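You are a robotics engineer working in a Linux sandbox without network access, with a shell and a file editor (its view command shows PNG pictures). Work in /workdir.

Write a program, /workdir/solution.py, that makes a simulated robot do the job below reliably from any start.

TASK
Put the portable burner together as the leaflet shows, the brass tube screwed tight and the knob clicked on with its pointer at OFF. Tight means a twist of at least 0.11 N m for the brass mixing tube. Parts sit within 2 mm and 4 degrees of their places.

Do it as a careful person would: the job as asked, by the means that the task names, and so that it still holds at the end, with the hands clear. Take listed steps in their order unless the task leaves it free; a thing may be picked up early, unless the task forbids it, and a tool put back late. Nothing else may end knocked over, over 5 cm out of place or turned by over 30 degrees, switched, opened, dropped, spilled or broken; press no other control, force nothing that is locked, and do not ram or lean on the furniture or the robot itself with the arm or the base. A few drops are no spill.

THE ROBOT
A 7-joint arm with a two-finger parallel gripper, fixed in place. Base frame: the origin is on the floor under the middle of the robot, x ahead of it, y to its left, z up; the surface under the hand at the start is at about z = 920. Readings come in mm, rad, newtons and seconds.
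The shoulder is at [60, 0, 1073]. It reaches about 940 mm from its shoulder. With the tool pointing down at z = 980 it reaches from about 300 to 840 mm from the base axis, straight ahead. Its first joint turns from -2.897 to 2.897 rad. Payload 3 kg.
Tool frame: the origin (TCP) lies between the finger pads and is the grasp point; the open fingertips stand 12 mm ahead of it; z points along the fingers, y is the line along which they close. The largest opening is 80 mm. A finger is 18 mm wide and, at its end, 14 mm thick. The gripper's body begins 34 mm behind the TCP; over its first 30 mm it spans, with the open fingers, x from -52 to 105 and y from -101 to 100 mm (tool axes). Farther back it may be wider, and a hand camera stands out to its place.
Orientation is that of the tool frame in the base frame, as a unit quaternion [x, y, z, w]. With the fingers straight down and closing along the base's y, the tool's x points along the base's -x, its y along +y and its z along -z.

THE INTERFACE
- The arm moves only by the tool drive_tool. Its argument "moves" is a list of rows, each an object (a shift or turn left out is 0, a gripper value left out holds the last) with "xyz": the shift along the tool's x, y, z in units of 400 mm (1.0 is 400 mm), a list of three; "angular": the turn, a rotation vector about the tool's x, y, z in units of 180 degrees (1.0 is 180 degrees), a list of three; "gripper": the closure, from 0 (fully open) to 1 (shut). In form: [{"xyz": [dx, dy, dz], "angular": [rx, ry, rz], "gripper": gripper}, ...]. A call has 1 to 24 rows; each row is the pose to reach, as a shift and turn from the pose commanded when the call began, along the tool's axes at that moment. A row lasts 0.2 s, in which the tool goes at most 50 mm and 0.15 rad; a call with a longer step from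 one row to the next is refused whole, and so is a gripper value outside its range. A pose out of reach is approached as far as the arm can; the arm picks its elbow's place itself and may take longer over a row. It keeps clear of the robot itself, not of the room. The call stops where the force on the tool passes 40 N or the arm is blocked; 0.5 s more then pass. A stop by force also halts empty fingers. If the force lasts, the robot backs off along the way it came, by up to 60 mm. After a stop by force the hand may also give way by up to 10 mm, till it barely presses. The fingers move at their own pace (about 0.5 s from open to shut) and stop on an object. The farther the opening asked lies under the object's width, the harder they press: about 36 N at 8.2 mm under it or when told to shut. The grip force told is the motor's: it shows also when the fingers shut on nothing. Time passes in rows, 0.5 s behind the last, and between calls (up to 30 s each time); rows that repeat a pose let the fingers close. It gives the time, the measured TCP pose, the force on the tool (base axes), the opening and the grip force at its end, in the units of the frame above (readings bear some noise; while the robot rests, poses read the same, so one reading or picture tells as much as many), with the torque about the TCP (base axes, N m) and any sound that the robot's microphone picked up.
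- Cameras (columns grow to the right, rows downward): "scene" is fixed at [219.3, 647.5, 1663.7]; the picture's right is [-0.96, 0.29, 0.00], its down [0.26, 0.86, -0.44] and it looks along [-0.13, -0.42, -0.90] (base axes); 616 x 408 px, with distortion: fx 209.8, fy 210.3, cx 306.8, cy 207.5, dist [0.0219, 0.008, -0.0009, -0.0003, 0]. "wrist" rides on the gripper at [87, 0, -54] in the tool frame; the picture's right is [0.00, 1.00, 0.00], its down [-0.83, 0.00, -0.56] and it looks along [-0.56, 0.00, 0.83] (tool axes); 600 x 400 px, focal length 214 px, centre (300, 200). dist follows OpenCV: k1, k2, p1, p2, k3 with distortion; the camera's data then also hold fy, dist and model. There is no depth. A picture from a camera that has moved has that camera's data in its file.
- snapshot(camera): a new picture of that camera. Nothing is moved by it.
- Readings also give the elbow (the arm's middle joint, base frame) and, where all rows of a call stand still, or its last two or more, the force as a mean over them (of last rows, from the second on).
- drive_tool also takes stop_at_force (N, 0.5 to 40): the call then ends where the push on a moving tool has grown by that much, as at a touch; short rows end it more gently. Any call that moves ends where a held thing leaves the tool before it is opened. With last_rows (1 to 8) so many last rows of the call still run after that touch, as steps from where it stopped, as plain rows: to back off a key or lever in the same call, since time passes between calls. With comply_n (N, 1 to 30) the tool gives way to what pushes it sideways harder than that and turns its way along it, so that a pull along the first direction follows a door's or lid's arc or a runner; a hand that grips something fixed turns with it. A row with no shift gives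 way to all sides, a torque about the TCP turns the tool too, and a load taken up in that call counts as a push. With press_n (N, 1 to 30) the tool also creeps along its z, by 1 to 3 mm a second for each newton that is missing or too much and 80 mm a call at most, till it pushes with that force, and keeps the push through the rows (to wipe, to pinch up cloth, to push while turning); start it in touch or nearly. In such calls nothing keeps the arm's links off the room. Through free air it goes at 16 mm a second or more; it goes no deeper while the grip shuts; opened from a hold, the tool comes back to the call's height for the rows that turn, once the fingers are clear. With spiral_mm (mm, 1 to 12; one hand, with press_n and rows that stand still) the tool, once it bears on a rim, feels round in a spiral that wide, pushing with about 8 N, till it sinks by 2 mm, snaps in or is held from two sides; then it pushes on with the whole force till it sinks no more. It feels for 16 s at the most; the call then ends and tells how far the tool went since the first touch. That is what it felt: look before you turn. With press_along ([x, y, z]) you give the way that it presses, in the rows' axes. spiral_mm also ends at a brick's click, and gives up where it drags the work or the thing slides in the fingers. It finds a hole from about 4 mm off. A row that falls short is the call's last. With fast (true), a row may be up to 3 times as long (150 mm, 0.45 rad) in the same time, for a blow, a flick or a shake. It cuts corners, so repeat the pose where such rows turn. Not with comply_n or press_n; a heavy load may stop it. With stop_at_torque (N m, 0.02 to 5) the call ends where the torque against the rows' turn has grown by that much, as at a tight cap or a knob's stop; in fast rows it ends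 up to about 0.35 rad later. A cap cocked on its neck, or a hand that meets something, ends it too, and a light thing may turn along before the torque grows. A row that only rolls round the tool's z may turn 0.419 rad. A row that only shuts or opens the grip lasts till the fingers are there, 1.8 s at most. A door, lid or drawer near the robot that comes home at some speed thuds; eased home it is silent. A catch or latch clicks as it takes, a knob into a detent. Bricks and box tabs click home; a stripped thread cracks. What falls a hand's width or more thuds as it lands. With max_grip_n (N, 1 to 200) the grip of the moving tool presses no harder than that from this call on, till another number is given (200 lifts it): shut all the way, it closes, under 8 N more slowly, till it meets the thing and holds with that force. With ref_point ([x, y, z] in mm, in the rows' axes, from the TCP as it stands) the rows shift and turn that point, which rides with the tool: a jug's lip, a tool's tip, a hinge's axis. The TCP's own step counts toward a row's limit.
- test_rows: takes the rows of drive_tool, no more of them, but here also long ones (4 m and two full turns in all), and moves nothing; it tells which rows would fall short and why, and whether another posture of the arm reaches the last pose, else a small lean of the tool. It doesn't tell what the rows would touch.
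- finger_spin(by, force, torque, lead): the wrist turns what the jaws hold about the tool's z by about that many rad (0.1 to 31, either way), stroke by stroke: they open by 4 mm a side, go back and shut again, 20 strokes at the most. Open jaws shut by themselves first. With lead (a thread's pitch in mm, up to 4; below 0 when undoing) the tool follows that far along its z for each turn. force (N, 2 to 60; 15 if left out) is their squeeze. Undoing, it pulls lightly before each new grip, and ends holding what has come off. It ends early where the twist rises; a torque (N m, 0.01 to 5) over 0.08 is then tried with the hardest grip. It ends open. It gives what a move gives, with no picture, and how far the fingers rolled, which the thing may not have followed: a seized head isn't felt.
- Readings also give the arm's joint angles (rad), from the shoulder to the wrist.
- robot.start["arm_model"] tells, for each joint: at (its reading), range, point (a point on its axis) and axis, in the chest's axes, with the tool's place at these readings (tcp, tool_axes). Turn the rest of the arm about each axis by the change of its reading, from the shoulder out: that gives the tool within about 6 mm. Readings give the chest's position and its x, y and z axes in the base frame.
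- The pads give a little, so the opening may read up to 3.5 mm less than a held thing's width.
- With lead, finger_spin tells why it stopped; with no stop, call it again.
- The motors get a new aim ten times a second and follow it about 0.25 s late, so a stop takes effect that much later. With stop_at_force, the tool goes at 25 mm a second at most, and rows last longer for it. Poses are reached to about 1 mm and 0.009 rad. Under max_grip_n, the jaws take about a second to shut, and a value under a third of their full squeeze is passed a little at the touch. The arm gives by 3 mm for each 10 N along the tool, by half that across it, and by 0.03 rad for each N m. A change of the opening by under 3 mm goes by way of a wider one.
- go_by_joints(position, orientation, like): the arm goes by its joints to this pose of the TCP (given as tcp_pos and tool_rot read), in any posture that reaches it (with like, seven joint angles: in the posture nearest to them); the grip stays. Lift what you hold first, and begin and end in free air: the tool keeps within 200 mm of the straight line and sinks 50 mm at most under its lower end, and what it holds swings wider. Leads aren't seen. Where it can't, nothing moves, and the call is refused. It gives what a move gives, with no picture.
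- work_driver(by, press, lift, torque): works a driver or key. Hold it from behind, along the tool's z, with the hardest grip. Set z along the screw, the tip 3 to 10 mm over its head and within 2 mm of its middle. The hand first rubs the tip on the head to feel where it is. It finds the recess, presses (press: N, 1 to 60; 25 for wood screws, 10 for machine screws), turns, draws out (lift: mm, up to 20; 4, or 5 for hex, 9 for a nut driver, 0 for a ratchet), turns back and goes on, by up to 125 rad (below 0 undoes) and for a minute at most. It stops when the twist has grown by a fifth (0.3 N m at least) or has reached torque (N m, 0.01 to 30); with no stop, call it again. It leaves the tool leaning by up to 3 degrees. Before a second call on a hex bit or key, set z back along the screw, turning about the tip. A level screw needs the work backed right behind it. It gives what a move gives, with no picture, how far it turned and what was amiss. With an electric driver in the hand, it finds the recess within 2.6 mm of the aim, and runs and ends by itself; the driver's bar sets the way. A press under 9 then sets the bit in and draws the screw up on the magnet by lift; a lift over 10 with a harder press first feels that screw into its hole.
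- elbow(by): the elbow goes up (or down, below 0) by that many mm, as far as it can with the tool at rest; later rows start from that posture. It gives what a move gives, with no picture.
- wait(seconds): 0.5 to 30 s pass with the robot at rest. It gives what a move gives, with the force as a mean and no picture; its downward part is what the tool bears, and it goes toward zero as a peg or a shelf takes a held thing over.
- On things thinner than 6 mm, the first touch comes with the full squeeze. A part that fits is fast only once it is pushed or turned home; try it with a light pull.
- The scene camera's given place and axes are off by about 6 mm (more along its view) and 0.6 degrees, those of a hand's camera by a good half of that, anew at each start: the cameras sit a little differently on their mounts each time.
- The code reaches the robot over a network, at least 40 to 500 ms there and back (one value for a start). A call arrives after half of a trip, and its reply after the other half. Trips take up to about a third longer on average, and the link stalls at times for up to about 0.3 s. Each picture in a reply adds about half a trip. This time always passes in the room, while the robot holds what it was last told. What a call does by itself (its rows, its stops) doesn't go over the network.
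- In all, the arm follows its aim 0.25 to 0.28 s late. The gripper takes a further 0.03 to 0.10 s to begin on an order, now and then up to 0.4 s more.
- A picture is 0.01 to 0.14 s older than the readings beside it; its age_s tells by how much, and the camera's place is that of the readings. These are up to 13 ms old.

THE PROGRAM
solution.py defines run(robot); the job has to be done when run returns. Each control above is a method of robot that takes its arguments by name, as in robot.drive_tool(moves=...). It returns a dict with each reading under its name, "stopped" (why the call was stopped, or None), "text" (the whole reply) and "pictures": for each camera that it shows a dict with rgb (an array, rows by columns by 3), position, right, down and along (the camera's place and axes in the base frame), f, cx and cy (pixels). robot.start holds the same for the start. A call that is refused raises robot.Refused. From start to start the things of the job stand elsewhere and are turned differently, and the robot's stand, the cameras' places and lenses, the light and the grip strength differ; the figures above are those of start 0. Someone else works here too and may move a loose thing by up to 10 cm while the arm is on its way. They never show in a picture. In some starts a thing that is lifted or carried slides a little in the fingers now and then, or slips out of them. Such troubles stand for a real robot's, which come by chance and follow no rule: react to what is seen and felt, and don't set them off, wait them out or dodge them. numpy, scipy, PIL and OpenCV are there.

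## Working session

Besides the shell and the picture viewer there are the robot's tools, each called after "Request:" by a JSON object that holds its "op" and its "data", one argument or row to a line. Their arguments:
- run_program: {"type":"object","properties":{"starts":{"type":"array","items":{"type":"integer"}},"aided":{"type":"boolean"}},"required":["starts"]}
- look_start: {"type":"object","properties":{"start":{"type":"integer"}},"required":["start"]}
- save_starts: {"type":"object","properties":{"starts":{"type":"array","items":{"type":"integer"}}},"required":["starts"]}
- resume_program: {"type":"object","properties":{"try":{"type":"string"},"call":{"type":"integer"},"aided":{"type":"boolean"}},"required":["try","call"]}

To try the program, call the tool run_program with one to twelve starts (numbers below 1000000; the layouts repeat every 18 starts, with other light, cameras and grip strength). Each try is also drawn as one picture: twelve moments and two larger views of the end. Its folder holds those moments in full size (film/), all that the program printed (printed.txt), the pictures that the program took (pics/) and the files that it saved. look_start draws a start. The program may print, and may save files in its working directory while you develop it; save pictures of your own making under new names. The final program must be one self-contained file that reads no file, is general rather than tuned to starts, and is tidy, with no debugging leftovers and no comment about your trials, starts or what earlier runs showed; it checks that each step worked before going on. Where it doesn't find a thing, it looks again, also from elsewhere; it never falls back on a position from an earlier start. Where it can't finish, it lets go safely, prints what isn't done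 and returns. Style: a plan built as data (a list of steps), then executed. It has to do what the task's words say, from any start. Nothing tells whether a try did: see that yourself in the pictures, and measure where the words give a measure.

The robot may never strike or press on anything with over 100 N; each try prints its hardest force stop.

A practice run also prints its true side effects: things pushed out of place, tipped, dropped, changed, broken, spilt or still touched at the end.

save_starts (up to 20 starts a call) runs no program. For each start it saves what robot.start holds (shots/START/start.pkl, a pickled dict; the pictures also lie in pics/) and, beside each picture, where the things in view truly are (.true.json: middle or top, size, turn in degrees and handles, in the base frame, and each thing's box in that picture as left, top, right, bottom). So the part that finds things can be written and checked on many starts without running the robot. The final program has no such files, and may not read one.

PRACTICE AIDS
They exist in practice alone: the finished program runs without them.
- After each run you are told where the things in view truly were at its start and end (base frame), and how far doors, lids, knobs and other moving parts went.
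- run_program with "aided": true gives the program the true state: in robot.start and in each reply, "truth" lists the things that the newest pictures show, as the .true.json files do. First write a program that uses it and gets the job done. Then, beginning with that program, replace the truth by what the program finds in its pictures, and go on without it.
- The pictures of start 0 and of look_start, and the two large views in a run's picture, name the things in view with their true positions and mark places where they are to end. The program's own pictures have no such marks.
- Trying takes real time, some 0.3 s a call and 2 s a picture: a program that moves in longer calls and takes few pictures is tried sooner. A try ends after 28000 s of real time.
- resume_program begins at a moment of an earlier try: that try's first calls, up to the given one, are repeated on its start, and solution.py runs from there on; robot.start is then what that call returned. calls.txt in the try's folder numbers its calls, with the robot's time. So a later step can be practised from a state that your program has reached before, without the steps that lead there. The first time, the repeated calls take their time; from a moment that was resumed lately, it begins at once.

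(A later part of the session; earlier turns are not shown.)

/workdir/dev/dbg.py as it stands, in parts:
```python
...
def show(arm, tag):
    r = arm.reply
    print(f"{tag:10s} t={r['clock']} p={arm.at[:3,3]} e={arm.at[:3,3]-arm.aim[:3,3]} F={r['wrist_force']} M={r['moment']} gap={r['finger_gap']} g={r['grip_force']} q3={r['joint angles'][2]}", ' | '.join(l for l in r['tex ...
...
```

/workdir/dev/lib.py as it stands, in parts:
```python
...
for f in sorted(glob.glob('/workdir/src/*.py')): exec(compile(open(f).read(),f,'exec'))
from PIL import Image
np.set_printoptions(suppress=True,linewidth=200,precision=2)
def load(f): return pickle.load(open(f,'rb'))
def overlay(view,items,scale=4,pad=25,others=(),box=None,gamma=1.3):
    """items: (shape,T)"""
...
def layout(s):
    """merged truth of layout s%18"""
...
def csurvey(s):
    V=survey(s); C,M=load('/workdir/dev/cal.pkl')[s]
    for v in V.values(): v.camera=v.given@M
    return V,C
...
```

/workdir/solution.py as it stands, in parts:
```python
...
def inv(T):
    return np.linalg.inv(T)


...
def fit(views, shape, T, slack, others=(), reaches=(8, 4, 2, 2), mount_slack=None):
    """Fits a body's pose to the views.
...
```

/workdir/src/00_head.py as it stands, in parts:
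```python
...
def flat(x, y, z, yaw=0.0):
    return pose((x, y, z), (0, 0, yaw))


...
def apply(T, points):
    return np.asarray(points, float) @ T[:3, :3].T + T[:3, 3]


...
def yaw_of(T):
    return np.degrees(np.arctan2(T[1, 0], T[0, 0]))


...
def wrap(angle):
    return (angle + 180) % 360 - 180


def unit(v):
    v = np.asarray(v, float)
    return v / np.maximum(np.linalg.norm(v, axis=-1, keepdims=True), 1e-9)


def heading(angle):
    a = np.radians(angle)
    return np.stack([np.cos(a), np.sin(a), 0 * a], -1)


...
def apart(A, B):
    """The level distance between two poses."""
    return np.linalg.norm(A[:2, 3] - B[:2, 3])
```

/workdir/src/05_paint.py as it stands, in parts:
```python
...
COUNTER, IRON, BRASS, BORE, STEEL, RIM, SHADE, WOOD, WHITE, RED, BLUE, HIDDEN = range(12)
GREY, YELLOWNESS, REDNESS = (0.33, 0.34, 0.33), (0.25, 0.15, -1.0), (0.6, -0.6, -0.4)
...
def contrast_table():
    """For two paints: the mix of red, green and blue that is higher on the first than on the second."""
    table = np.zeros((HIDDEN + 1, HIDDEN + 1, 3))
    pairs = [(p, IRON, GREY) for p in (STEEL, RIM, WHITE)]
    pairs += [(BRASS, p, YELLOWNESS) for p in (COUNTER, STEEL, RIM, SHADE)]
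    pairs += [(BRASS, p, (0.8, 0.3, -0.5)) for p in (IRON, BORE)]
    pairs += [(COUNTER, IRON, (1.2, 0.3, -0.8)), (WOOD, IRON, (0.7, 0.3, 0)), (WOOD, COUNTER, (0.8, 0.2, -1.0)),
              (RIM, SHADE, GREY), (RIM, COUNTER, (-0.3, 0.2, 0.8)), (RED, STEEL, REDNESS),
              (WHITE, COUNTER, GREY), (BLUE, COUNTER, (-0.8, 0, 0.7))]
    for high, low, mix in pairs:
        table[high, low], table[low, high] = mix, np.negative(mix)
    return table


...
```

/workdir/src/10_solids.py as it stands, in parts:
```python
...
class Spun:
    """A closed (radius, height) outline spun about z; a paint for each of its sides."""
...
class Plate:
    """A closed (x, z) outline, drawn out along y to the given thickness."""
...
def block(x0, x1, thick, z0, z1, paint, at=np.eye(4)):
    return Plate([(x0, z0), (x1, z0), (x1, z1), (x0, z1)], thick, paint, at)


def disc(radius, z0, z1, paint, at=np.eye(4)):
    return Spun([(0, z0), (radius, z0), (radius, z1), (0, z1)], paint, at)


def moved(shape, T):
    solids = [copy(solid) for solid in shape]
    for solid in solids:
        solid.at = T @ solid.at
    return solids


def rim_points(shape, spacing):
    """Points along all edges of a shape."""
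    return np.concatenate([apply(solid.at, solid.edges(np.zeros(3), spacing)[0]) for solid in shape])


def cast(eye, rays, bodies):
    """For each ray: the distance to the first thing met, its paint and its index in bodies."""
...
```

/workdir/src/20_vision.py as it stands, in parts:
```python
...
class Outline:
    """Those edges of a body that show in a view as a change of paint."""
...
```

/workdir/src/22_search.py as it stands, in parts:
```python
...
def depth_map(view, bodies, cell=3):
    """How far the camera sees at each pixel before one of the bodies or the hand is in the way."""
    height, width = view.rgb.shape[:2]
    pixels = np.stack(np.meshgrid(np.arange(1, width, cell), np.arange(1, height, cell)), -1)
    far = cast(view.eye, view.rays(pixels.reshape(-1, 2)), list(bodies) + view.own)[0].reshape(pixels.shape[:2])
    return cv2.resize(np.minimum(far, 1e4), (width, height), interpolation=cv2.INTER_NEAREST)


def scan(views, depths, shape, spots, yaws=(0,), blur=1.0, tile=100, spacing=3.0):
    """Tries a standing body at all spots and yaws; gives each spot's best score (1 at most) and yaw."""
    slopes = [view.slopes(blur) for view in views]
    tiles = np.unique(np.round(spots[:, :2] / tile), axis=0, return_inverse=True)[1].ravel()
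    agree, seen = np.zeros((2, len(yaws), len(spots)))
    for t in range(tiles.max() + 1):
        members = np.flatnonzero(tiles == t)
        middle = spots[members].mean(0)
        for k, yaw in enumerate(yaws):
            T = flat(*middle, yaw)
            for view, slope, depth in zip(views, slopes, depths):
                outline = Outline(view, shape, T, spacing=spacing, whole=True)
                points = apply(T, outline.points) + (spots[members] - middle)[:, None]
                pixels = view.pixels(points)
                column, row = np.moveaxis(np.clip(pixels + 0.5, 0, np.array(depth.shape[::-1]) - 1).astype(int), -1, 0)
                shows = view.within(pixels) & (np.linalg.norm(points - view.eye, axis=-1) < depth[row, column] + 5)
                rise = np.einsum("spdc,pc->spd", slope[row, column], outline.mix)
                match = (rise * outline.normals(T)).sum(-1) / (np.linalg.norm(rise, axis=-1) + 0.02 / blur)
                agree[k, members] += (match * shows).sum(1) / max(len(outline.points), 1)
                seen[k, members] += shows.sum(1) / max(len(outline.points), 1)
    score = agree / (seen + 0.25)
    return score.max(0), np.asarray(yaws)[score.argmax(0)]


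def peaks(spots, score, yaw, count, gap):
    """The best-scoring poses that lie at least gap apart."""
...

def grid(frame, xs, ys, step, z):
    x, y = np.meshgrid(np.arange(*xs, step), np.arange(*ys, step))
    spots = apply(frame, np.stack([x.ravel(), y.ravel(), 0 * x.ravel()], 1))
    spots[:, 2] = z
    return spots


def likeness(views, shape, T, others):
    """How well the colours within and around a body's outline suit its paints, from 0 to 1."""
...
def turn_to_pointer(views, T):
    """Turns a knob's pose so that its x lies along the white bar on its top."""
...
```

```bash
cd /workdir && python3 - <<'E'
p='src/05_paint.py'; s=open(p).read()
s=s.replace("for p in (COUNTER, STEEL, RIM, SHADE)]","for p in (COUNTER, STEEL, RIM, SHADE, BLUE, WHITE)]")
s=s.replace("(WHITE, COUNTER, GREY), (BLUE, COUNTER, (-0.8, 0, 0.7))]","(WHITE, COUNTER, GREY), (WHITE, BLUE, (0.7, 0.3, 0)), (BLUE, COUNTER, (-0.8, 0, 0.7)),\n              (BLUE, IRON, (-0.3, 0.2, 0.8))]")
open(p,'w').write(s)
E
cat > src/15_models.py <<'E'
# ---------------------------------------------------------------- the hand

CAMERA_ON_TOOL = pose((86.45, 0, -53.8), (0, -34.2, 0)) @ pose(turn=(0, 0, 90))
POINT_DOWN = pose(turn=(0, 180, 0))
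SHOULDER = np.array([60.0, 0, 1073])
FINGERTIP = 12.0


def gripper_shape(gap):
    """What the hand hides in its own camera's pictures, with a little to spare."""
    finger = [(-1, 13), (15.5, 13), (17, -6), (28, -22), (28, -36), (12, -36), (10, -20), (-1, -7)]
    finger = np.add(finger, (gap / 2, 0))
    return [Plate(finger, 22, HIDDEN, flat(0, 0, 0, side)) for side in (90, -90)] + [
        block(-30, 24, 220, -100, -31, HIDDEN)]


def box_points(xs, ys, zs, spacing=6):
    """A lattice of points on the faces of a box."""
    axes = [np.linspace(low, high, int((high - low) / spacing) + 2) for low, high in (xs, ys, zs)]
    points = np.stack(np.meshgrid(*axes), -1).reshape(-1, 3)
    return points[((points == points.min(0)) | (points == points.max(0))).any(1)]


def finger_points(gap):
    one = np.concatenate([box_points((-9, 9), (gap / 2, gap / 2 + thick), zs)
                          for thick, zs in ((14, (-6, 12)), (20, (-14, -6)), (26, (-34, -14)))])
    return np.concatenate([one, one * (1, -1, 1)])


HAND_POINTS = np.concatenate([
    box_points((-21, 21), (-101, 101), (-70, -34), 8),    # body
    box_points((-32, 32), (-101, 101), (-105, -70), 16),
    box_points((-52, -21), (-16, 16), (-100, -44)),       # plug
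    box_points((21, 90), (-8, 8), (-100, -60), 8),        # camera
    box_points((69, 105), (-15, 15), (-63, -45)),
    box_points((78, 96), (-15, 15), (-72, -36)),
    box_points((-92, 0), (-28, 28), (-165, -100), 20),    # wrist
    box_points((-50, 50), (-50, 50), (-270, -100), 25)])


# ---------------------------------------------------------------- the things

TABLE_Z = 920.0
CASE_Z = TABLE_Z + 58
SLOT_ANGLES = (315, 225, 45, 135)
ALL_ROUND = tuple(range(0, 360, 10))
LYING = pose(turn=(-90, 0, 0))


@dataclass(eq=False)
class Kind:
    """A kind of thing: its shape and, if only some of that is to be searched for, that pattern."""
    name: str
    shape: list
    pattern: list = None


@dataclass(eq=False)
class Part(Kind):
    """A kind of thing that gets picked up. Its frame lies in its foot."""
    spot: tuple = None        # where the middle between the fingertips goes
    width: float = 0          # between the pads
    opening: float = 0        # of the fingers as they come down
    release: float = 0        # of the fingers as they let go
    yaws: tuple = (0, 180)    # that the hand may have against the part
    turns: tuple = ALL_ROUND  # that leave the part the same


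# The case's frame lies in the foot of the jet, with y pointing from the valve stem to the jet.
SLOTS = [block(84.8, 119.3, 16.6, 0.4, 13.3, IRON, flat(0, 0, 0, angle)) for angle in SLOT_ANGLES]
JET = [Spun([(31, 0), (39, 0), (39, 12), (31, 12)], STEEL), disc(3.4, 0, 13, BRASS)]
HOUSING = [block(-118, 118, 258, TABLE_Z - CASE_Z, 0, STEEL, flat(0, -19, 0))]
OFF_MARK = (0, -90.3, 1)
CASE = Kind("case", SLOTS + JET + HOUSING + [
    Plate([(0, -96.1), (4.5, -87.4), (-4.5, -87.4)], 0.2, RED, flat(0, 0, 0.9) @ LYING),
    Plate(8.6 * heading(np.arange(30, 390, 60))[:, :2], 3.6, BRASS, flat(0, 0, 2.3) @ LYING)], SLOTS + HOUSING)

REST_SLOTS = [flat(78 * sx, 27 * sy, 12, 90 - 90 * sx) for sx in (-1, 1) for sy in (-1, 1)]
REST_BOARD = [block(-100, 100, 89, 0, 12, WOOD)]
REST = Kind("finger rest", REST_BOARD + [block(-21, 21, 23, 0, 13, WOOD, T) for T in REST_SLOTS], REST_BOARD)

LEAFLET = Kind("leaflet", [Plate([(0, 0), (0, 3), (127, 266), (188, 0)], 420, WHITE, flat(0, 0, 0, 90))])
WALL = Kind("wall", [block(0, 400, 3000, -200, 900, BLUE)],
            [block(0, 40, 400, 0, 0.5, BLUE), block(12, 80, 440, 0, 1, HIDDEN)])
HOB = Kind("hob", [block(-600, 300, 185, 0, 58, HIDDEN, flat(0, 107, 0)),
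                   block(-600, 300, 400, 0, 230, HIDDEN, flat(0, 400, 0))],
           [block(-200, 200, 40, 0, 4, IRON, flat(0, 20, 0)), block(-220, 220, 80, 0, 5, HIDDEN, flat(0, 52, 0))])

TUBE = Part("brass mixing tube", [Spun([(4, 0), (11, 0), (11, 26.5), (9.5, 28), (4, 28)], [BRASS] * 4 + [BORE])],
            spot=(0, 0, 12), width=21.4, opening=38, release=32, yaws=(0,))
DRIP_RING = Part("drip ring", [Spun([(41.8, 0), (75.8, 0), (75.8, 15.8), (72.5, 15.8), (72.5, 3), (44, 3), (44, 7.3),
                                     (41.8, 7.3)], IRON)],
                 spot=(0, 74.2, 5.8), width=2, opening=16, release=9)
LARGE_CROWN = Part("large burner crown", [Spun([(28.3, 0), (30.5, 0), (30.5, 6), (48, 6), (48, 24), (43.5, 24), (43.5, 13),
                                                (33.2, 13), (33.2, 24), (28.3, 24)],
                                               [SHADE] * 4 + [RIM] + [SHADE] * 3 + [RIM, SHADE])],
                   spot=(0, 37.4, 14), width=20.4, opening=36, release=23.8)
CAP_RING = Part("cap ring", [Spun([(28.7, 6.5), (36, 6.5), (36, 0), (41, 0), (41, 6.5), (48.9, 6.5), (48.9, 12.3),
                                   (47, 14), (28.7, 14)], IRON)],
                spot=(0, 38, 7), width=21.2, opening=36, release=24.6)
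SMALL_CROWN = Part("small burner crown", [disc(17, 0, 28, BRASS)],
                   spot=(0, 0, 19), width=33.6, opening=48, release=42, yaws=(0,))
SMALL_CAP = Part("small burner cap", [Spun([(0, 0), (11, 0), (11, 7), (18.9, 7), (18.9, 13.4), (17.4, 15), (0, 15)], IRON)],
                 spot=(0, 0, 6), width=36.7, opening=51, release=45, yaws=(0,))
WOK_FINGER = Part("wok support finger", [Plate([(-12.8, 0), (12.8, 0), (12.8, 82.5), (11.3, 83.8), (2.4, 83.8), (-57, 64.4),
                                                (-57, 58.3), (-10.5, 58.3), (-7.6, 55.3), (-12.8, 13)], 7.7, IRON)],
                  spot=(-2, 0, 58), width=8, opening=22, release=20, turns=(0,))
KNOB_BODY = [Spun([(0, 0), (17.8, 0), (17.8, 20.2), (16.3, 21.7), (0, 21.7)], IRON)]
KNOB = Part("gas knob", KNOB_BODY + [block(0.2, 16.1, 4.8, 21.6, 22, WHITE)], KNOB_BODY,
            spot=(0, 0, 11), width=35, opening=49, release=44, yaws=tuple(range(0, 360, 5)), turns=(0,))


E
cat > src/25_relief.py <<'E'
# ---------------------------------------------------------------- room to move

class Relief:
    """The heights of the bodies as seen from above, grown by each of several margins."""
    CELL = 2
    CORNER, SIZE = np.array([-400, -1000]), np.array([760, 1000])
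    MARGINS = np.array([0, 2, 4, 6, 8, 12, 16, 20])

    def __init__(self, bodies):
        heights = np.zeros(self.SIZE, np.float32)
        for shape, T in bodies:
            rim = apply(T, rim_points(shape, 5))
            (x0, y0), (x1, y1) = self.cells(rim.min(0) - 20), self.cells(rim.max(0) + 20)
            places = np.moveaxis(np.mgrid[x0:x1, y0:y1], 0, -1) * self.CELL + self.CORNER
            eye = np.array([0, 0, 1e6])
            rays = unit(np.c_[places.reshape(-1, 2), np.full(places.size // 2, TABLE_Z)] - eye)
            top = eye[2] + rays[:, 2] * cast(eye, rays, [(shape, T)])[0]
            heights[x0:x1, y0:y1] = np.maximum(heights[x0:x1, y0:y1], top.reshape(places.shape[:2]))
        sizes = 2 * self.MARGINS[1:] // self.CELL + 1
        self.heights = np.stack([cv2.dilate(heights, cv2.getStructuringElement(cv2.MORPH_ELLIPSE, (size, size))) + margin
                                 for size, margin in zip(sizes, self.MARGINS[1:])], -1)

    def cells(self, points):
        return np.clip(np.round((points[..., :2] - self.CORNER) / self.CELL), 0, self.SIZE - 1).astype(int)

    def room(self, points):
        """For each point, the widest margin that it keeps from the bodies and from the space under them."""
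        cells = self.cells(points)
        return self.MARGINS[(points[..., 2:] > self.heights[cells[..., 0], cells[..., 1]]).sum(-1)]


E
python3 - <<'E'
p='/workdir/src/22_search.py'; s=open(p).read()
s=s.replace('''def scan(views, depths, shape, spots, yaws=(0,), blur=1.0, tile=100, spacing=3.0):
    """Tries a standing body at all spots and yaws; gives each spot's best score (1 at most) and yaw."""
    slopes = [view.slopes(blur) for view in views]
    tiles = np.unique(np.round(spots[:, :2] / tile), axis=0, return_inverse=True)[1].ravel()
''','''def scan(views, shape, others, spots, step, yaws):
    """Tries a standing body at all spots and yaws; gives each spot's best score (1 at most) and yaw."""
    depths = [depth_map(view, others) for view in views]
    blurs = [max(1, 0.4 * step * view.focal / (view.eye[2] - spots[0, 2])) for view in views]
    slopes = [view.slopes(blur) for view, blur in zip(views, blurs)]
    tiles = np.unique(np.round(spots[:, :2] / (30 * step)), axis=0, return_inverse=True)[1].ravel()
''')
s=s.replace('''            for view, slope, depth in zip(views, slopes, depths):
                outline = Outline(view, shape, T, spacing=spacing, whole=True)''','''            for view, slope, depth, blur in zip(views, slopes, depths, blurs):
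                outline = Outline(view, shape, T, spacing=step, whole=True)''')
s=s.replace('''def grid(frame, xs, ys, step, z):
    x, y = np.meshgrid(np.arange(*xs, step), np.arange(*ys, step))
    spots = apply(frame, np.stack([x.ravel(), y.ravel(), 0 * x.ravel()], 1))
    spots[:, 2] = z
    return spots
''','''def grid(frame, xs, ys, step, z):
    x, y = np.meshgrid(np.arange(xs[0], xs[1] + 1, step), np.arange(ys[0], ys[1] + 1, step))
    spots = apply(frame, np.stack([x.ravel(), y.ravel(), 0 * x.ravel()], 1))
    spots[:, 2] = z
    return spots
''')
open(p,'w').write(s)
E
cat > src/27_scene.py <<'E'
# ---------------------------------------------------------------- what is known of the scene

class Thing:
    """A thing and where it was last seen: in the base frame, or on what carries it."""

    def __init__(self, kind, place=None, on=None):
        self.kind, self.place, self.on = kind, place, on

    @property
    def known(self):
        return self.place is not None and (not isinstance(self.on, Thing) or self.on.known)

    @property
    def pose(self):
        return self.place if self.on is None else self.on.pose @ self.place

    def put(self, T, on=None):
        self.place, self.on = T if on is None else inv(on.pose) @ T, on


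class Scene:
    def __init__(self):
        kinds = [CASE, REST, WALL, HOB, LEAFLET, DRIP_RING, LARGE_CROWN, CAP_RING, SMALL_CROWN, TUBE, KNOB, SMALL_CAP]
        self.things = [Thing(kind) for kind in kinds]
        self.case, self.rest = self.things[:2]
        self.things += [Thing(WOK_FINGER, slot, self.rest) for slot in REST_SLOTS]

    def of(self, kind):
        return [thing for thing in self.things if thing.kind is kind]

    def bodies(self, *but):
        return [(thing.kind.shape, thing.pose) for thing in self.things if thing.known and thing not in but]

    def riders(self, thing):
        return [other for other in self.things if other.on is thing]

    def judge(self, thing, views, T, slack=3):
        """Fits a standing thing near the pose T; gives the pose and how sure that is, or None if it doesn't show."""
        kind, others = thing.kind, self.bodies(thing)
        if kind is WOK_FINGER:
            found = fit(views, kind.shape, T, [2, 2, 0.3, 1, 1, 2], others)
        elif isinstance(kind, Part):
            found = fit(views, kind.pattern or kind.shape, T, [slack, slack, 0, 0, 0, 0], others, (5, 3, 2, 2))
            if kind is KNOB:
                found = fit(views, kind.shape, turn_to_pointer(views, found.pose), [1, 1, 0, 0, 0, 5], others, (3, 2, 2))
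            found.share = likeness(views, kind.shape, found.pose, others)
        else:
            riders = self.riders(thing)
            others = self.bodies(thing, *riders) + [(rider.kind.shape, T @ rider.place) for rider in riders]
            shape = kind.pattern if kind in (WALL, HOB) else kind.shape
            found = fit(views, shape, T, [slack, slack, 0, 0, 0, slack / 2], others)
        return found.pose, found.share if found.count >= 12 else None

    def search(self, thing, views, frame, xs, ys, step=3, yaws=(0,)):
        """Looks for a thing within a rectangle of the frame; tells whether it was found."""
        riders = self.riders(thing)
        others = self.bodies(thing, *riders)
        pattern = (thing.kind.pattern or thing.kind.shape) + [
            solid for rider in riders for solid in moved(rider.kind.shape, rider.place)]
        spots = grid(frame, xs, ys, step, CASE_Z if thing is self.case else TABLE_Z)
        small = isinstance(thing.kind, Part)
        if small:
            spots = spots[Relief(others).room(spots) >= 12]
        score, yaw = scan(views, pattern, others, spots, step, yaw_of(frame) + np.asarray(yaws))
        best, found = 0, None
        for match, T in peaks(spots, score, yaw, 5 if small else 1, 15):
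            T, sure = self.judge(thing, views, T, step)
            trace("peak", thing, T, match, sure)
            if match > 0.4 and (sure or 0) > SURE and match * sure > best:
                best, found = match * sure, T
        if found is not None:
            thing.put(found)
        return found is not None


E
python3 - <<'E'
p='/workdir/dev/lib.py'; s=open(p).read()
s=s.replace("from PIL import Image\n","from PIL import Image\nLOG=[]\ndef trace(*a): LOG.append(a)\n",1)
open(p,'w').write(s)
p='/workdir/src/27_scene.py'; s=open(p).read()
s=s.replace("class Thing:","SURE = 0.55\n\n\nclass Thing:",1)
open(p,'w').write(s)
E
cat > dev/t_find.py <<'E'
exec(open('/workdir/dev/lib.py').read())
def job(s):
    out=[]
    V,C=csurvey(s); L=layout(s); t0=time.time()
    S=Scene(); S.case.put(C)
    R=[V['right'],V['side']]; Lf=[V['left']]
    for kind,vs,xs,ys,step,yaws in [(WALL,R,(330,620),(0,0),4,range(-16,17,2)),(LEAFLET,R,(40,340),(100,420),8,range(-32,33,4)),(REST,R[:1],(130,440),(-180,300),8,range(-90,90,8)),
        (HOB,Lf,(-440,-440),(-20,320),4,range(-16,17,2))]+[(k,Lf,(-780,-130),(-280,160),3,(0,)) for k in (DRIP_RING,LARGE_CROWN,CAP_RING)]+[(k,R,(-60,500),(-280,340),3,(0,)) for k in (SMALL_CROWN,TUBE,KNOB,SMALL_CAP)]:
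        LOG.clear(); t=S.of(kind)[0]; ok=S.search(t,vs,C,xs,ys,step,yaws)
        res=sorted(LOG,key=lambda r:-r[3]*(r[4] or 0)); tr=L.get(kind.name)
        out.append(f"{kind.name:19s} {s} "+' '.join(f"[{r[3]:.2f} {r[4] or -1:.2f} "+(f"d={apart(r[2],tr):.0f}]" if tr is not None else f"{(inv(C)@r[2])[:2,3]} {yaw_of(r[2]):.1f}]") for r in res[:3])+('' if ok and (tr is None or apart(t.pose,tr)<4) else ' MISS')+f" t={time.time()-t0:.0f}"+(f" yaw {wrap(yaw_of(t.pose)-yaw_of(tr)):.1f}" if ok and kind in(KNOB,REST) else ''))
    pickle.dump([(t.kind.name,t.place) for t in S.things],open(f'/workdir/dev/scene{s}.pkl','wb'))
    return '\n'.join(out)
from multiprocessing import Pool
with Pool(2) as p:
    for r in p.imap(job,[int(a) for a in sys.argv[1:]] or range(18,36)): print(r,flush=True)
E
OMP_NUM_THREADS=1 python3 dev/t_find.py > /tmp/o.txt; sort -s -k1,1 /tmp/o.txt | grep -v -E "^(drip|large)" | sort | cut -c1-110; grep MISS /tmp/o.txt
```

```text
brass mixing tube   18 [0.60 0.85 d=0] [0.38 -1.00 d=308] [0.38 -1.00 d=317] t=47
brass mixing tube   19 [0.62 0.98 d=0] [0.31 -1.00 d=424] [0.31 -1.00 d=135] t=47
brass mixing tube   20 [0.65 0.92 d=1] [0.36 -1.00 d=502] [0.35 -1.00 d=492] t=41
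brass mixing tube   21 [0.57 0.80 d=1] [0.36 -1.00 d=181] [0.35 -1.00 d=181] t=41
brass mixing tube   22 [0.70 0.94 d=1] [0.33 -1.00 d=198] [0.29 -1.00 d=233] t=49
brass mixing tube   23 [0.55 0.88 d=0] [0.35 -1.00 d=417] [0.32 -1.00 d=469] t=45
brass mixing tube   24 [0.63 0.87 d=1] [0.35 -1.00 d=330] [0.34 -1.00 d=159] t=45
brass mixing tube   25 [0.62 0.93 d=1] [0.37 -1.00 d=263] [0.36 -1.00 d=436] t=43
brass mixing tube   26 [0.62 0.89 d=0] [0.36 0.09 d=215] [0.33 -1.00 d=107] t=58
brass mixing tube   27 [0.67 0.91 d=2] [0.38 -1.00 d=425] [0.35 -1.00 d=257] t=58
brass mixing tube   28 [0.69 0.84 d=0] [0.32 -1.00 d=135] [0.32 -1.00 d=129] t=59
brass mixing tube   29 [0.64 0.92 d=0] [0.32 -1.00 d=549] [0.32 -1.00 d=89] t=55
brass mixing tube   30 [0.66 0.95 d=0] [0.44 -1.00 d=273] [0.40 -1.00 d=429] t=53
brass mixing tube   31 [0.61 0.88 d=1] [0.34 -1.00 d=489] [0.32 -1.00 d=149] t=50
brass mixing tube   32 [0.65 0.92 d=3] [0.38 -1.00 d=534] [0.32 -1.00 d=518] t=49
brass mixing tube   33 [0.60 0.70 d=3] [0.34 -1.00 d=359] [0.34 -1.00 d=298] t=52
brass mixing tube   34 [0.58 0.92 d=0] [0.32 -1.00 d=88] [0.29 -1.00 d=293] t=49
brass mixing tube   35 [0.64 0.92 d=2] [0.29 0.24 d=242] [0.35 -1.00 d=369] t=49
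cap ring            18 [0.63 0.80 d=1] [0.51 0.66 d=18] [0.43 0.62 d=18] t=40
cap ring            19 [0.61 0.76 d=0] [0.47 0.48 d=18] [0.40 0.45 d=19] t=40
cap ring            20 [0.61 0.83 d=0] [0.48 0.61 d=18] [0.30 0.64 d=15] t=33
cap ring            21 [0.59 0.79 d=0] [0.42 0.61 d=20] [0.29 0.78 d=299] t=31
cap ring            22 [0.61 0.88 d=1] [0.37 0.75 d=285] [0.31 0.76 d=272] t=40
cap ring            23 [0.63 0.89 d=1] [0.51 0.55 d=17] [0.36 0.54 d=19] t=37
cap ring            24 [0.61 0.85 d=1] [0.45 0.53 d=18] [0.32 0.69 d=209] t=37
cap ring            25 [0.55 0.80 d=0] [0.40 0.68 d=13] [0.46 0.50 d=19] t=35
cap ring            26 [0.55 0.74 d=1] [0.43 0.57 d=18] [0.33 0.54 d=20] t=46
cap ring            27 [0.61 0.77 d=1] [0.43 0.60 d=19] [0.38 0.59 d=18] t=48
cap ring            28 [0.62 0.79 d=0] [0.45 0.54 d=19] [0.45 0.53 d=19] t=49
cap ring            29 [0.61 0.77 d=1] [0.47 0.54 d=19] [0.39 0.46 d=20] t=46
cap ring            30 [0.61 0.80 d=0] [0.44 0.59 d=19] [0.41 0.56 d=19] t=43
cap ring            31 [0.49 0.69 d=1] [0.40 0.55 d=19] [0.29 0.53 d=19] t=41
cap ring            32 [0.60 0.77 d=1] [0.50 0.55 d=18] [0.40 0.58 d=20] t=41
cap ring            33 [0.62 0.82 d=0] [0.36 0.83 d=300] [0.48 0.53 d=19] t=43
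cap ring            34 [0.61 0.81 d=1] [0.47 0.65 d=19] [0.40 0.50 d=19] t=41
cap ring            35 [0.57 0.83 d=1] [0.45 0.56 d=18] [0.40 0.55 d=17] t=41
finger rest         18 [0.58 0.78 d=3] t=18 yaw -0.6
finger rest         19 [0.58 0.85 d=4] t=20 yaw -1.3
finger rest         20 [0.56 0.81 d=1] t=15 yaw 0.1
finger rest         21 [0.61 0.97 d=1] t=14 yaw -0.3
finger rest         22 [0.57 0.90 d=2] t=17 yaw 0.1
finger rest         23 [0.59 0.95 d=3] t=16 yaw 0.1
finger rest         24 [0.55 0.89 d=2] t=19 yaw -0.7
finger rest         25 [0.47 0.80 d=3] t=17 yaw -0.3
finger rest         26 [0.54 0.74 d=2] t=21 yaw 0.6
finger rest         27 [0.57 0.85 d=1] t=24 yaw -0.1
finger rest         28 [0.58 0.86 d=1] t=25 yaw -0.3
finger rest         29 [0.61 0.91 d=1] t=23 yaw -0.1
finger rest         30 [0.58 0.91 d=1] t=22 yaw 0.0
finger rest         31 [0.50 0.91 d=1] t=21 yaw 0.4
finger rest         32 [0.53 0.58 d=6] MISS t=21 yaw 0.4
finger rest         33 [0.57 0.68 d=4] MISS t=22 yaw 0.5
finger rest         34 [0.48 0.82 d=3] t=19 yaw -1.5
finger rest         35 [0.54 0.52 d=5] MISS t=20
gas knob            18 [0.67 0.86 d=1] [0.38 0.44 d=9] [0.69 0.09 d=99] t=51 yaw 0.5
gas knob            19 [0.72 0.82 d=0] [0.43 0.43 d=120] [0.38 0.35 d=35] t=50 yaw -1.5
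gas knob            20 [0.68 0.86 d=2] [0.41 0.49 d=21] [0.45 0.23 d=291] t=46 yaw 0.3
gas knob            21 [0.61 0.87 d=2] [0.34 0.09 d=292] [0.64 -1.00 d=281] t=46 yaw -2.9
gas knob            22 [0.76 0.90 d=1] [0.67 -1.00 d=68] [0.38 -1.00 d=271] t=54 yaw 0.1
gas knob            23 [0.77 0.87 d=1] [0.38 0.50 d=35] [0.40 0.14 d=18] t=50 yaw -1.1
gas knob            24 [0.75 0.88 d=1] [0.38 0.11 d=13] [0.67 -1.00 d=228] t=50 yaw 3.2
gas knob            25 [0.73 0.92 d=0] [0.69 -1.00 d=251] [0.48 -1.00 d=260] t=48 yaw -1.6
gas knob            26 [0.78 0.92 d=1] [0.41 0.27 d=210] [0.37 0.05 d=185] t=67 yaw 1.0
gas knob            27 [0.71 0.94 d=1] [0.43 0.12 d=178] [0.39 0.12 d=125] t=67 yaw -1.2
gas knob            28 [0.77 0.90 d=1] [0.35 0.05 d=237] [0.69 -1.00 d=67] t=65 yaw 0.6
gas knob            29 [0.75 0.91 d=0] [0.41 0.21 d=17] [0.37 0.15 d=362] t=61 yaw 0.9
gas knob            30 [0.80 0.90 d=0] [0.72 -1.00 d=70] [0.40 -1.00 d=236] t=59 yaw -0.2
gas knob            31 [0.72 0.90 d=0] [0.39 0.44 d=10] [0.36 0.04 d=278] t=56 yaw -0.0
gas knob            32 [0.75 0.88 d=0] [0.38 0.53 d=16] [0.39 0.35 d=17] t=54 yaw 0.7
gas knob            33 [0.78 0.81 d=1] [0.40 0.25 d=20] [0.69 -1.00 d=103] t=58 yaw 0.4
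gas knob            34 [0.76 0.86 d=1] [0.67 -1.00 d=143] [0.38 -1.00 d=134] t=54 yaw -0.9
gas knob            35 [0.76 0.93 d=0] [0.69 -1.00 d=255] [0.43 -1.00 d=263] t=53 yaw -0.5
hob                 18 [0.64 0.90 [-441.53  138.43] -89.8] t=19
hob                 19 [0.64 0.82 [-440.54   78.08] -89.7] t=21
hob                 20 [0.62 0.82 [-439.17  110.58] -89.7] t=16
hob                 21 [0.61 0.85 [-438.32   60.96] -44.7] t=15
hob                 22 [0.60 0.82 [-442.19   90.94] -44.6] t=18
hob                 23 [0.62 0.80 [-440.16   78.4 ] -89.9] t=17
hob                 24 [0.59 0.78 [-441.17   28.85] -89.8] t=20
hob                 25 [0.61 0.85 [-438.99   71.85] -89.8] t=18
hob                 26 [0.61 0.76 [-439.24   25.7 ] -89.9] t=22
hob                 27 [0.62 0.85 [-438.13   70.27] -90.0] t=25
hob                 28 [0.61 0.83 [-439.78   49.46] -45.0] t=26
hob                 29 [0.61 0.75 [-439.92   77.42] -89.8] t=24
hob                 30 [0.60 0.78 [-440.29   47.31] -44.9] t=23
hob                 31 [0.62 0.79 [-440.3     9.04] -89.9] t=23
hob                 32 [0.61 0.82 [-440.27   77.54] -89.9] t=22
hob                 33 [0.63 0.85 [-441.62   89.97] -44.6] t=23
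hob                 34 [0.61 0.75 [-439.8    79.29] -89.8] t=20
hob                 35 [0.62 0.82 [-439.99  114.76] -89.6] t=21
leaflet             18 [0.71 0.81 [185.65 244.24] -103.9] t=7
leaflet             19 [0.61 0.79 [142.62 235.16] -102.7] t=7
leaflet             20 [0.70 0.87 [199.45 271.15] -90.0] t=5
leaflet             21 [0.59 0.90 [152.95 320.13] -38.6] t=6
leaflet             22 [0.65 0.92 [203.04 295.25] -42.1] t=7
leaflet             23 [0.56 0.77 [160.88 263.71] -101.5] t=6
leaflet             24 [0.67 0.75 [185.86 267.87] -81.8] t=7
leaflet             25 [0.66 0.87 [205.87 216.12] -88.8] t=7
leaflet             26 [0.66 0.85 [172.8  231.66] -98.8] t=8
leaflet             27 [0.67 0.93 [203.74 245.06] -88.2] t=10
leaflet             28 [0.58 0.73 [176.89 181.25] -47.0] t=9
leaflet             29 [0.69 0.91 [184.6  303.94] -93.5] t=9
leaflet             30 [0.69 0.76 [205.26 234.79] -45.6] t=8
leaflet             31 [0.66 0.88 [161.72 260.69] -107.6] t=8
leaflet             32 [0.67 0.87 [229.8  282.45] -81.3] t=9
leaflet             33 [0.70 0.85 [215.57 321.97] -39.0] t=8
leaflet             34 [0.68 0.86 [151.94 306.05] -92.8] t=8
leaflet             35 [0.68 0.85 [177.73 307.21] -92.7] t=8
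small burner cap    18 [0.71 0.96 d=1] [0.40 0.44 d=316] [0.44 0.29 d=312] t=54
small burner cap    19 [0.77 0.96 d=1] [0.38 0.74 d=11] [0.38 0.48 d=170] t=53
small burner cap    20 [0.77 0.97 d=2] [0.37 0.82 d=146] [0.37 0.72 d=260] t=50
small burner cap    21 [0.67 0.90 d=1] [0.39 0.64 d=17] [0.33 0.51 d=190] t=51
small burner cap    22 [0.78 0.98 d=1] [0.35 0.35 d=296] [0.37 0.11 d=339] t=59
small burner cap    23 [0.74 0.98 d=1] [0.37 0.82 d=108] [0.45 0.54 d=137] t=53
small burner cap    24 [0.77 0.90 d=1] [0.49 0.78 d=12] [0.39 0.91 d=0] t=54
small burner cap    25 [0.78 0.86 d=1] [0.38 0.86 d=0] [0.46 0.69 d=11] t=53
small burner cap    26 [0.80 0.94 d=0] [0.45 0.62 d=8] [0.38 0.63 d=320] t=73
small burner cap    27 [0.78 0.97 d=1] [0.39 0.97 d=1] [0.37 0.44 d=196] t=72
small burner cap    28 [0.80 0.94 d=1] [0.36 0.72 d=279] [0.43 0.53 d=7] t=71
small burner cap    29 [0.56 0.77 d=1] [0.39 0.35 d=127] [0.38 0.34 d=311] t=68
small burner cap    30 [0.80 0.96 d=0] [0.36 0.78 d=239] [0.34 0.04 d=198] t=66
small burner cap    31 [0.79 0.92 d=1] [0.42 0.94 d=1] [0.37 0.71 d=250] t=62
small burner cap    32 [0.52 0.79 d=1] [0.46 0.64 d=100] [0.37 0.79 d=189] t=59
small burner cap    33 [0.68 0.92 d=1] [0.42 0.71 d=132] [0.46 0.62 d=111] t=64
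small burner cap    34 [0.68 0.97 d=0] [0.40 0.73 d=12] [0.39 0.61 d=115] t=59
small burner cap    35 [0.79 0.92 d=1] [0.48 0.93 d=0] [0.38 0.92 d=0] t=58
small burner crown  18 [0.73 0.92 d=1] [0.38 0.44 d=142] [0.45 -1.00 d=97] t=43
small burner crown  19 [0.65 0.91 d=1] [0.42 0.49 d=87] [0.44 -1.00 d=86] t=43
small burner crown  20 [0.74 0.95 d=2] [0.41 0.78 d=7] [0.35 0.55 d=15] t=37
small burner crown  21 [0.74 0.84 d=2] [0.38 0.57 d=12] [0.46 0.39 d=86] t=36
small burner crown  22 [0.74 0.94 d=1] [0.42 0.42 d=291] [0.46 -1.00 d=395] t=44
small burner crown  23 [0.75 0.88 d=1] [0.37 0.44 d=214] [0.57 -1.00 d=83] t=40
small burner crown  24 [0.73 0.84 d=1] [0.43 0.48 d=260] [0.52 -1.00 d=106] t=40
small burner crown  25 [0.56 0.90 d=1] [0.39 0.52 d=263] [0.52 -1.00 d=317] t=39
small burner crown  26 [0.72 0.96 d=1] [0.36 0.45 d=190] [0.39 0.00 d=293] t=53
small burner crown  27 [0.74 0.87 d=1] [0.40 0.47 d=79] [0.47 -1.00 d=116] t=53
small burner crown  28 [0.71 0.87 d=1] [0.49 -1.00 d=68] [0.44 -1.00 d=121] t=53
small burner crown  29 [0.75 0.89 d=1] [0.37 0.47 d=181] [0.46 -1.00 d=78] t=50
small burner crown  30 [0.75 0.91 d=1] [0.40 0.47 d=215] [0.56 -1.00 d=63] t=48
small burner crown  31 [0.75 0.92 d=1] [0.38 0.41 d=282] [0.50 -1.00 d=251] t=46
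small burner crown  32 [0.70 0.89 d=1] [0.39 0.52 d=98] [0.49 -1.00 d=101] t=44
small burner crown  33 [0.74 0.94 d=3] [0.44 0.52 d=352] [0.38 0.59 d=11] t=47
small burner crown  34 [0.71 0.93 d=0] [0.42 0.43 d=59] [0.50 -1.00 d=75] t=44
small burner crown  35 [0.72 0.91 d=0] [0.38 0.19 d=190] [0.54 -1.00 d=146] t=44
wall                18 [0.57 0.76 [483.39  -0.16] -90.1] t=1
wall                19 [0.58 0.70 [461.98  -0.  ] -90.0] t=1
wall                20 [0.61 0.78 [483.13  -0.15] -90.1] t=1
wall                21 [0.53 0.67 [486.13   0.01] -45.0] t=1
wall                22 [0.61 0.75 [484.84  -0.  ] -45.0] t=1
wall                23 [0.60 0.82 [478.  -0.] -90.1] t=1
wall                24 [0.62 0.78 [471.5   -0.08] -90.1] t=1
wall                25 [0.61 0.81 [475.38  -0.07] -90.1] t=1
wall                26 [0.63 0.78 [483.7    0.11] -90.0] t=1
wall                27 [0.55 0.72 [477.88  -0.01] -90.0] t=2
wall                28 [0.65 0.83 [493.11  -1.15] -45.1] t=1
wall                29 [0.61 0.79 [478.51  -0.  ] -90.0] t=1
wall                30 [0.65 0.77 [482.2   -0.02] -45.0] t=1
wall                31 [0.60 0.77 [466.78   0.06] -90.0] t=1
wall                32 [0.63 0.81 [477.52   0.  ] -90.0] t=2
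wall                33 [0.52 0.68 [484.98  -0.03] -45.1] t=1
wall                34 [0.62 0.83 [476.32   0.7 ] -90.1] t=1
wall                35 [0.62 0.78 [477.36   0.02] -90.0] t=1
finger rest         32 [0.53 0.58 d=6] MISS t=21 yaw 0.4
finger rest         33 [0.57 0.68 d=4] MISS t=22 yaw 0.5
finger rest         35 [0.54 0.52 d=5] MISS t=20
```

```bash
cd /workdir && ls src && python3 - <<'E'
p='src/27_scene.py'; s=open(p).read()
old=s[s.index("    def riders(self"):s.index("        spots = grid(frame")]
new='''    def riders(self, thing):
        return [other for other in self.things if other.on is thing]

    def pattern(self, thing):
        """What to look for: the thing's plainest features and all that it carries."""
        return (thing.kind.pattern or thing.kind.shape) + [
            solid for rider in self.riders(thing) for solid in moved(rider.kind.shape, rider.place)]

    def judge(self, thing, views, T, slack=3):
        """Fits a standing thing near the pose T; gives its pose and how sure that is (None: it doesn't show)."""
        kind, riders = thing.kind, self.riders(thing)
        others = self.bodies(thing, *riders)
        if kind is CASE:
            others += [(rider.kind.shape, T @ rider.place) for rider in riders]
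            found = fit(views, kind.shape, T, [slack, slack, 0, 0, 0, slack / 2], others)
        elif kind is WOK_FINGER:
            found = fit(views, kind.shape, T, [2, 2, 0.3, 1, 1, 2], others)
        elif isinstance(kind, Part):
            found = fit(views, self.pattern(thing), T, [slack, slack, 0, 0, 0, 0], others, (5, 3, 2, 2))
            if kind is KNOB:
                found = fit(views, kind.shape, turn_to_pointer(views, found.pose), [1, 1, 0, 0, 0, 5], others, (3, 2, 2))
            found.share = likeness(views, kind.shape, found.pose, others)
        else:
            found = fit(views, self.pattern(thing), T, [slack, slack, 0, 0, 0, slack / 2], others)
        return found.pose, found.share if found.count >= 12 else None

    def search(self, thing, views, frame, xs, ys, step=3, yaws=(0,)):
        """Looks for a thing within a rectangle of the frame; tells whether it was found."""
        others = self.bodies(thing, *self.riders(thing))
'''
s=s.replace(old,new).replace("scan(views, pattern, others","scan(views, self.pattern(thing), others")
open(p,'w').write(s)
p='dev/t_find.py'; s=open(p).read()
s=s.replace("(REST,R[:1],","(REST,R,")
open(p,'w').write(s)
E
OMP_NUM_THREADS=1 timeout 570 python3 dev/t_find.py 18 19 32 33 34 35 25 26 > /tmp/o.txt; grep rest /tmp/o.txt; grep MISS /tmp/o.txt
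```

```text
00_head.py
05_paint.py
10_solids.py
15_models.py
20_vision.py
22_search.py
25_relief.py
27_scene.py
30_arm.py
finger rest         18 [0.59 0.86 d=1] t=25 yaw -0.2
finger rest         19 [0.53 0.85 d=0] t=31 yaw 0.2
finger rest         32 [0.41 0.85 d=0] t=24 yaw 0.5
finger rest         33 [0.56 0.86 d=1] t=28 yaw 0.6
finger rest         34 [0.49 0.85 d=0] t=28 yaw -0.4
finger rest         35 [0.41 0.86 d=0] t=29 yaw 0.1
finger rest         25 [0.43 0.81 d=1] t=29 yaw 0.4
finger rest         26 [0.61 0.89 d=1] t=32 yaw 0.2
```

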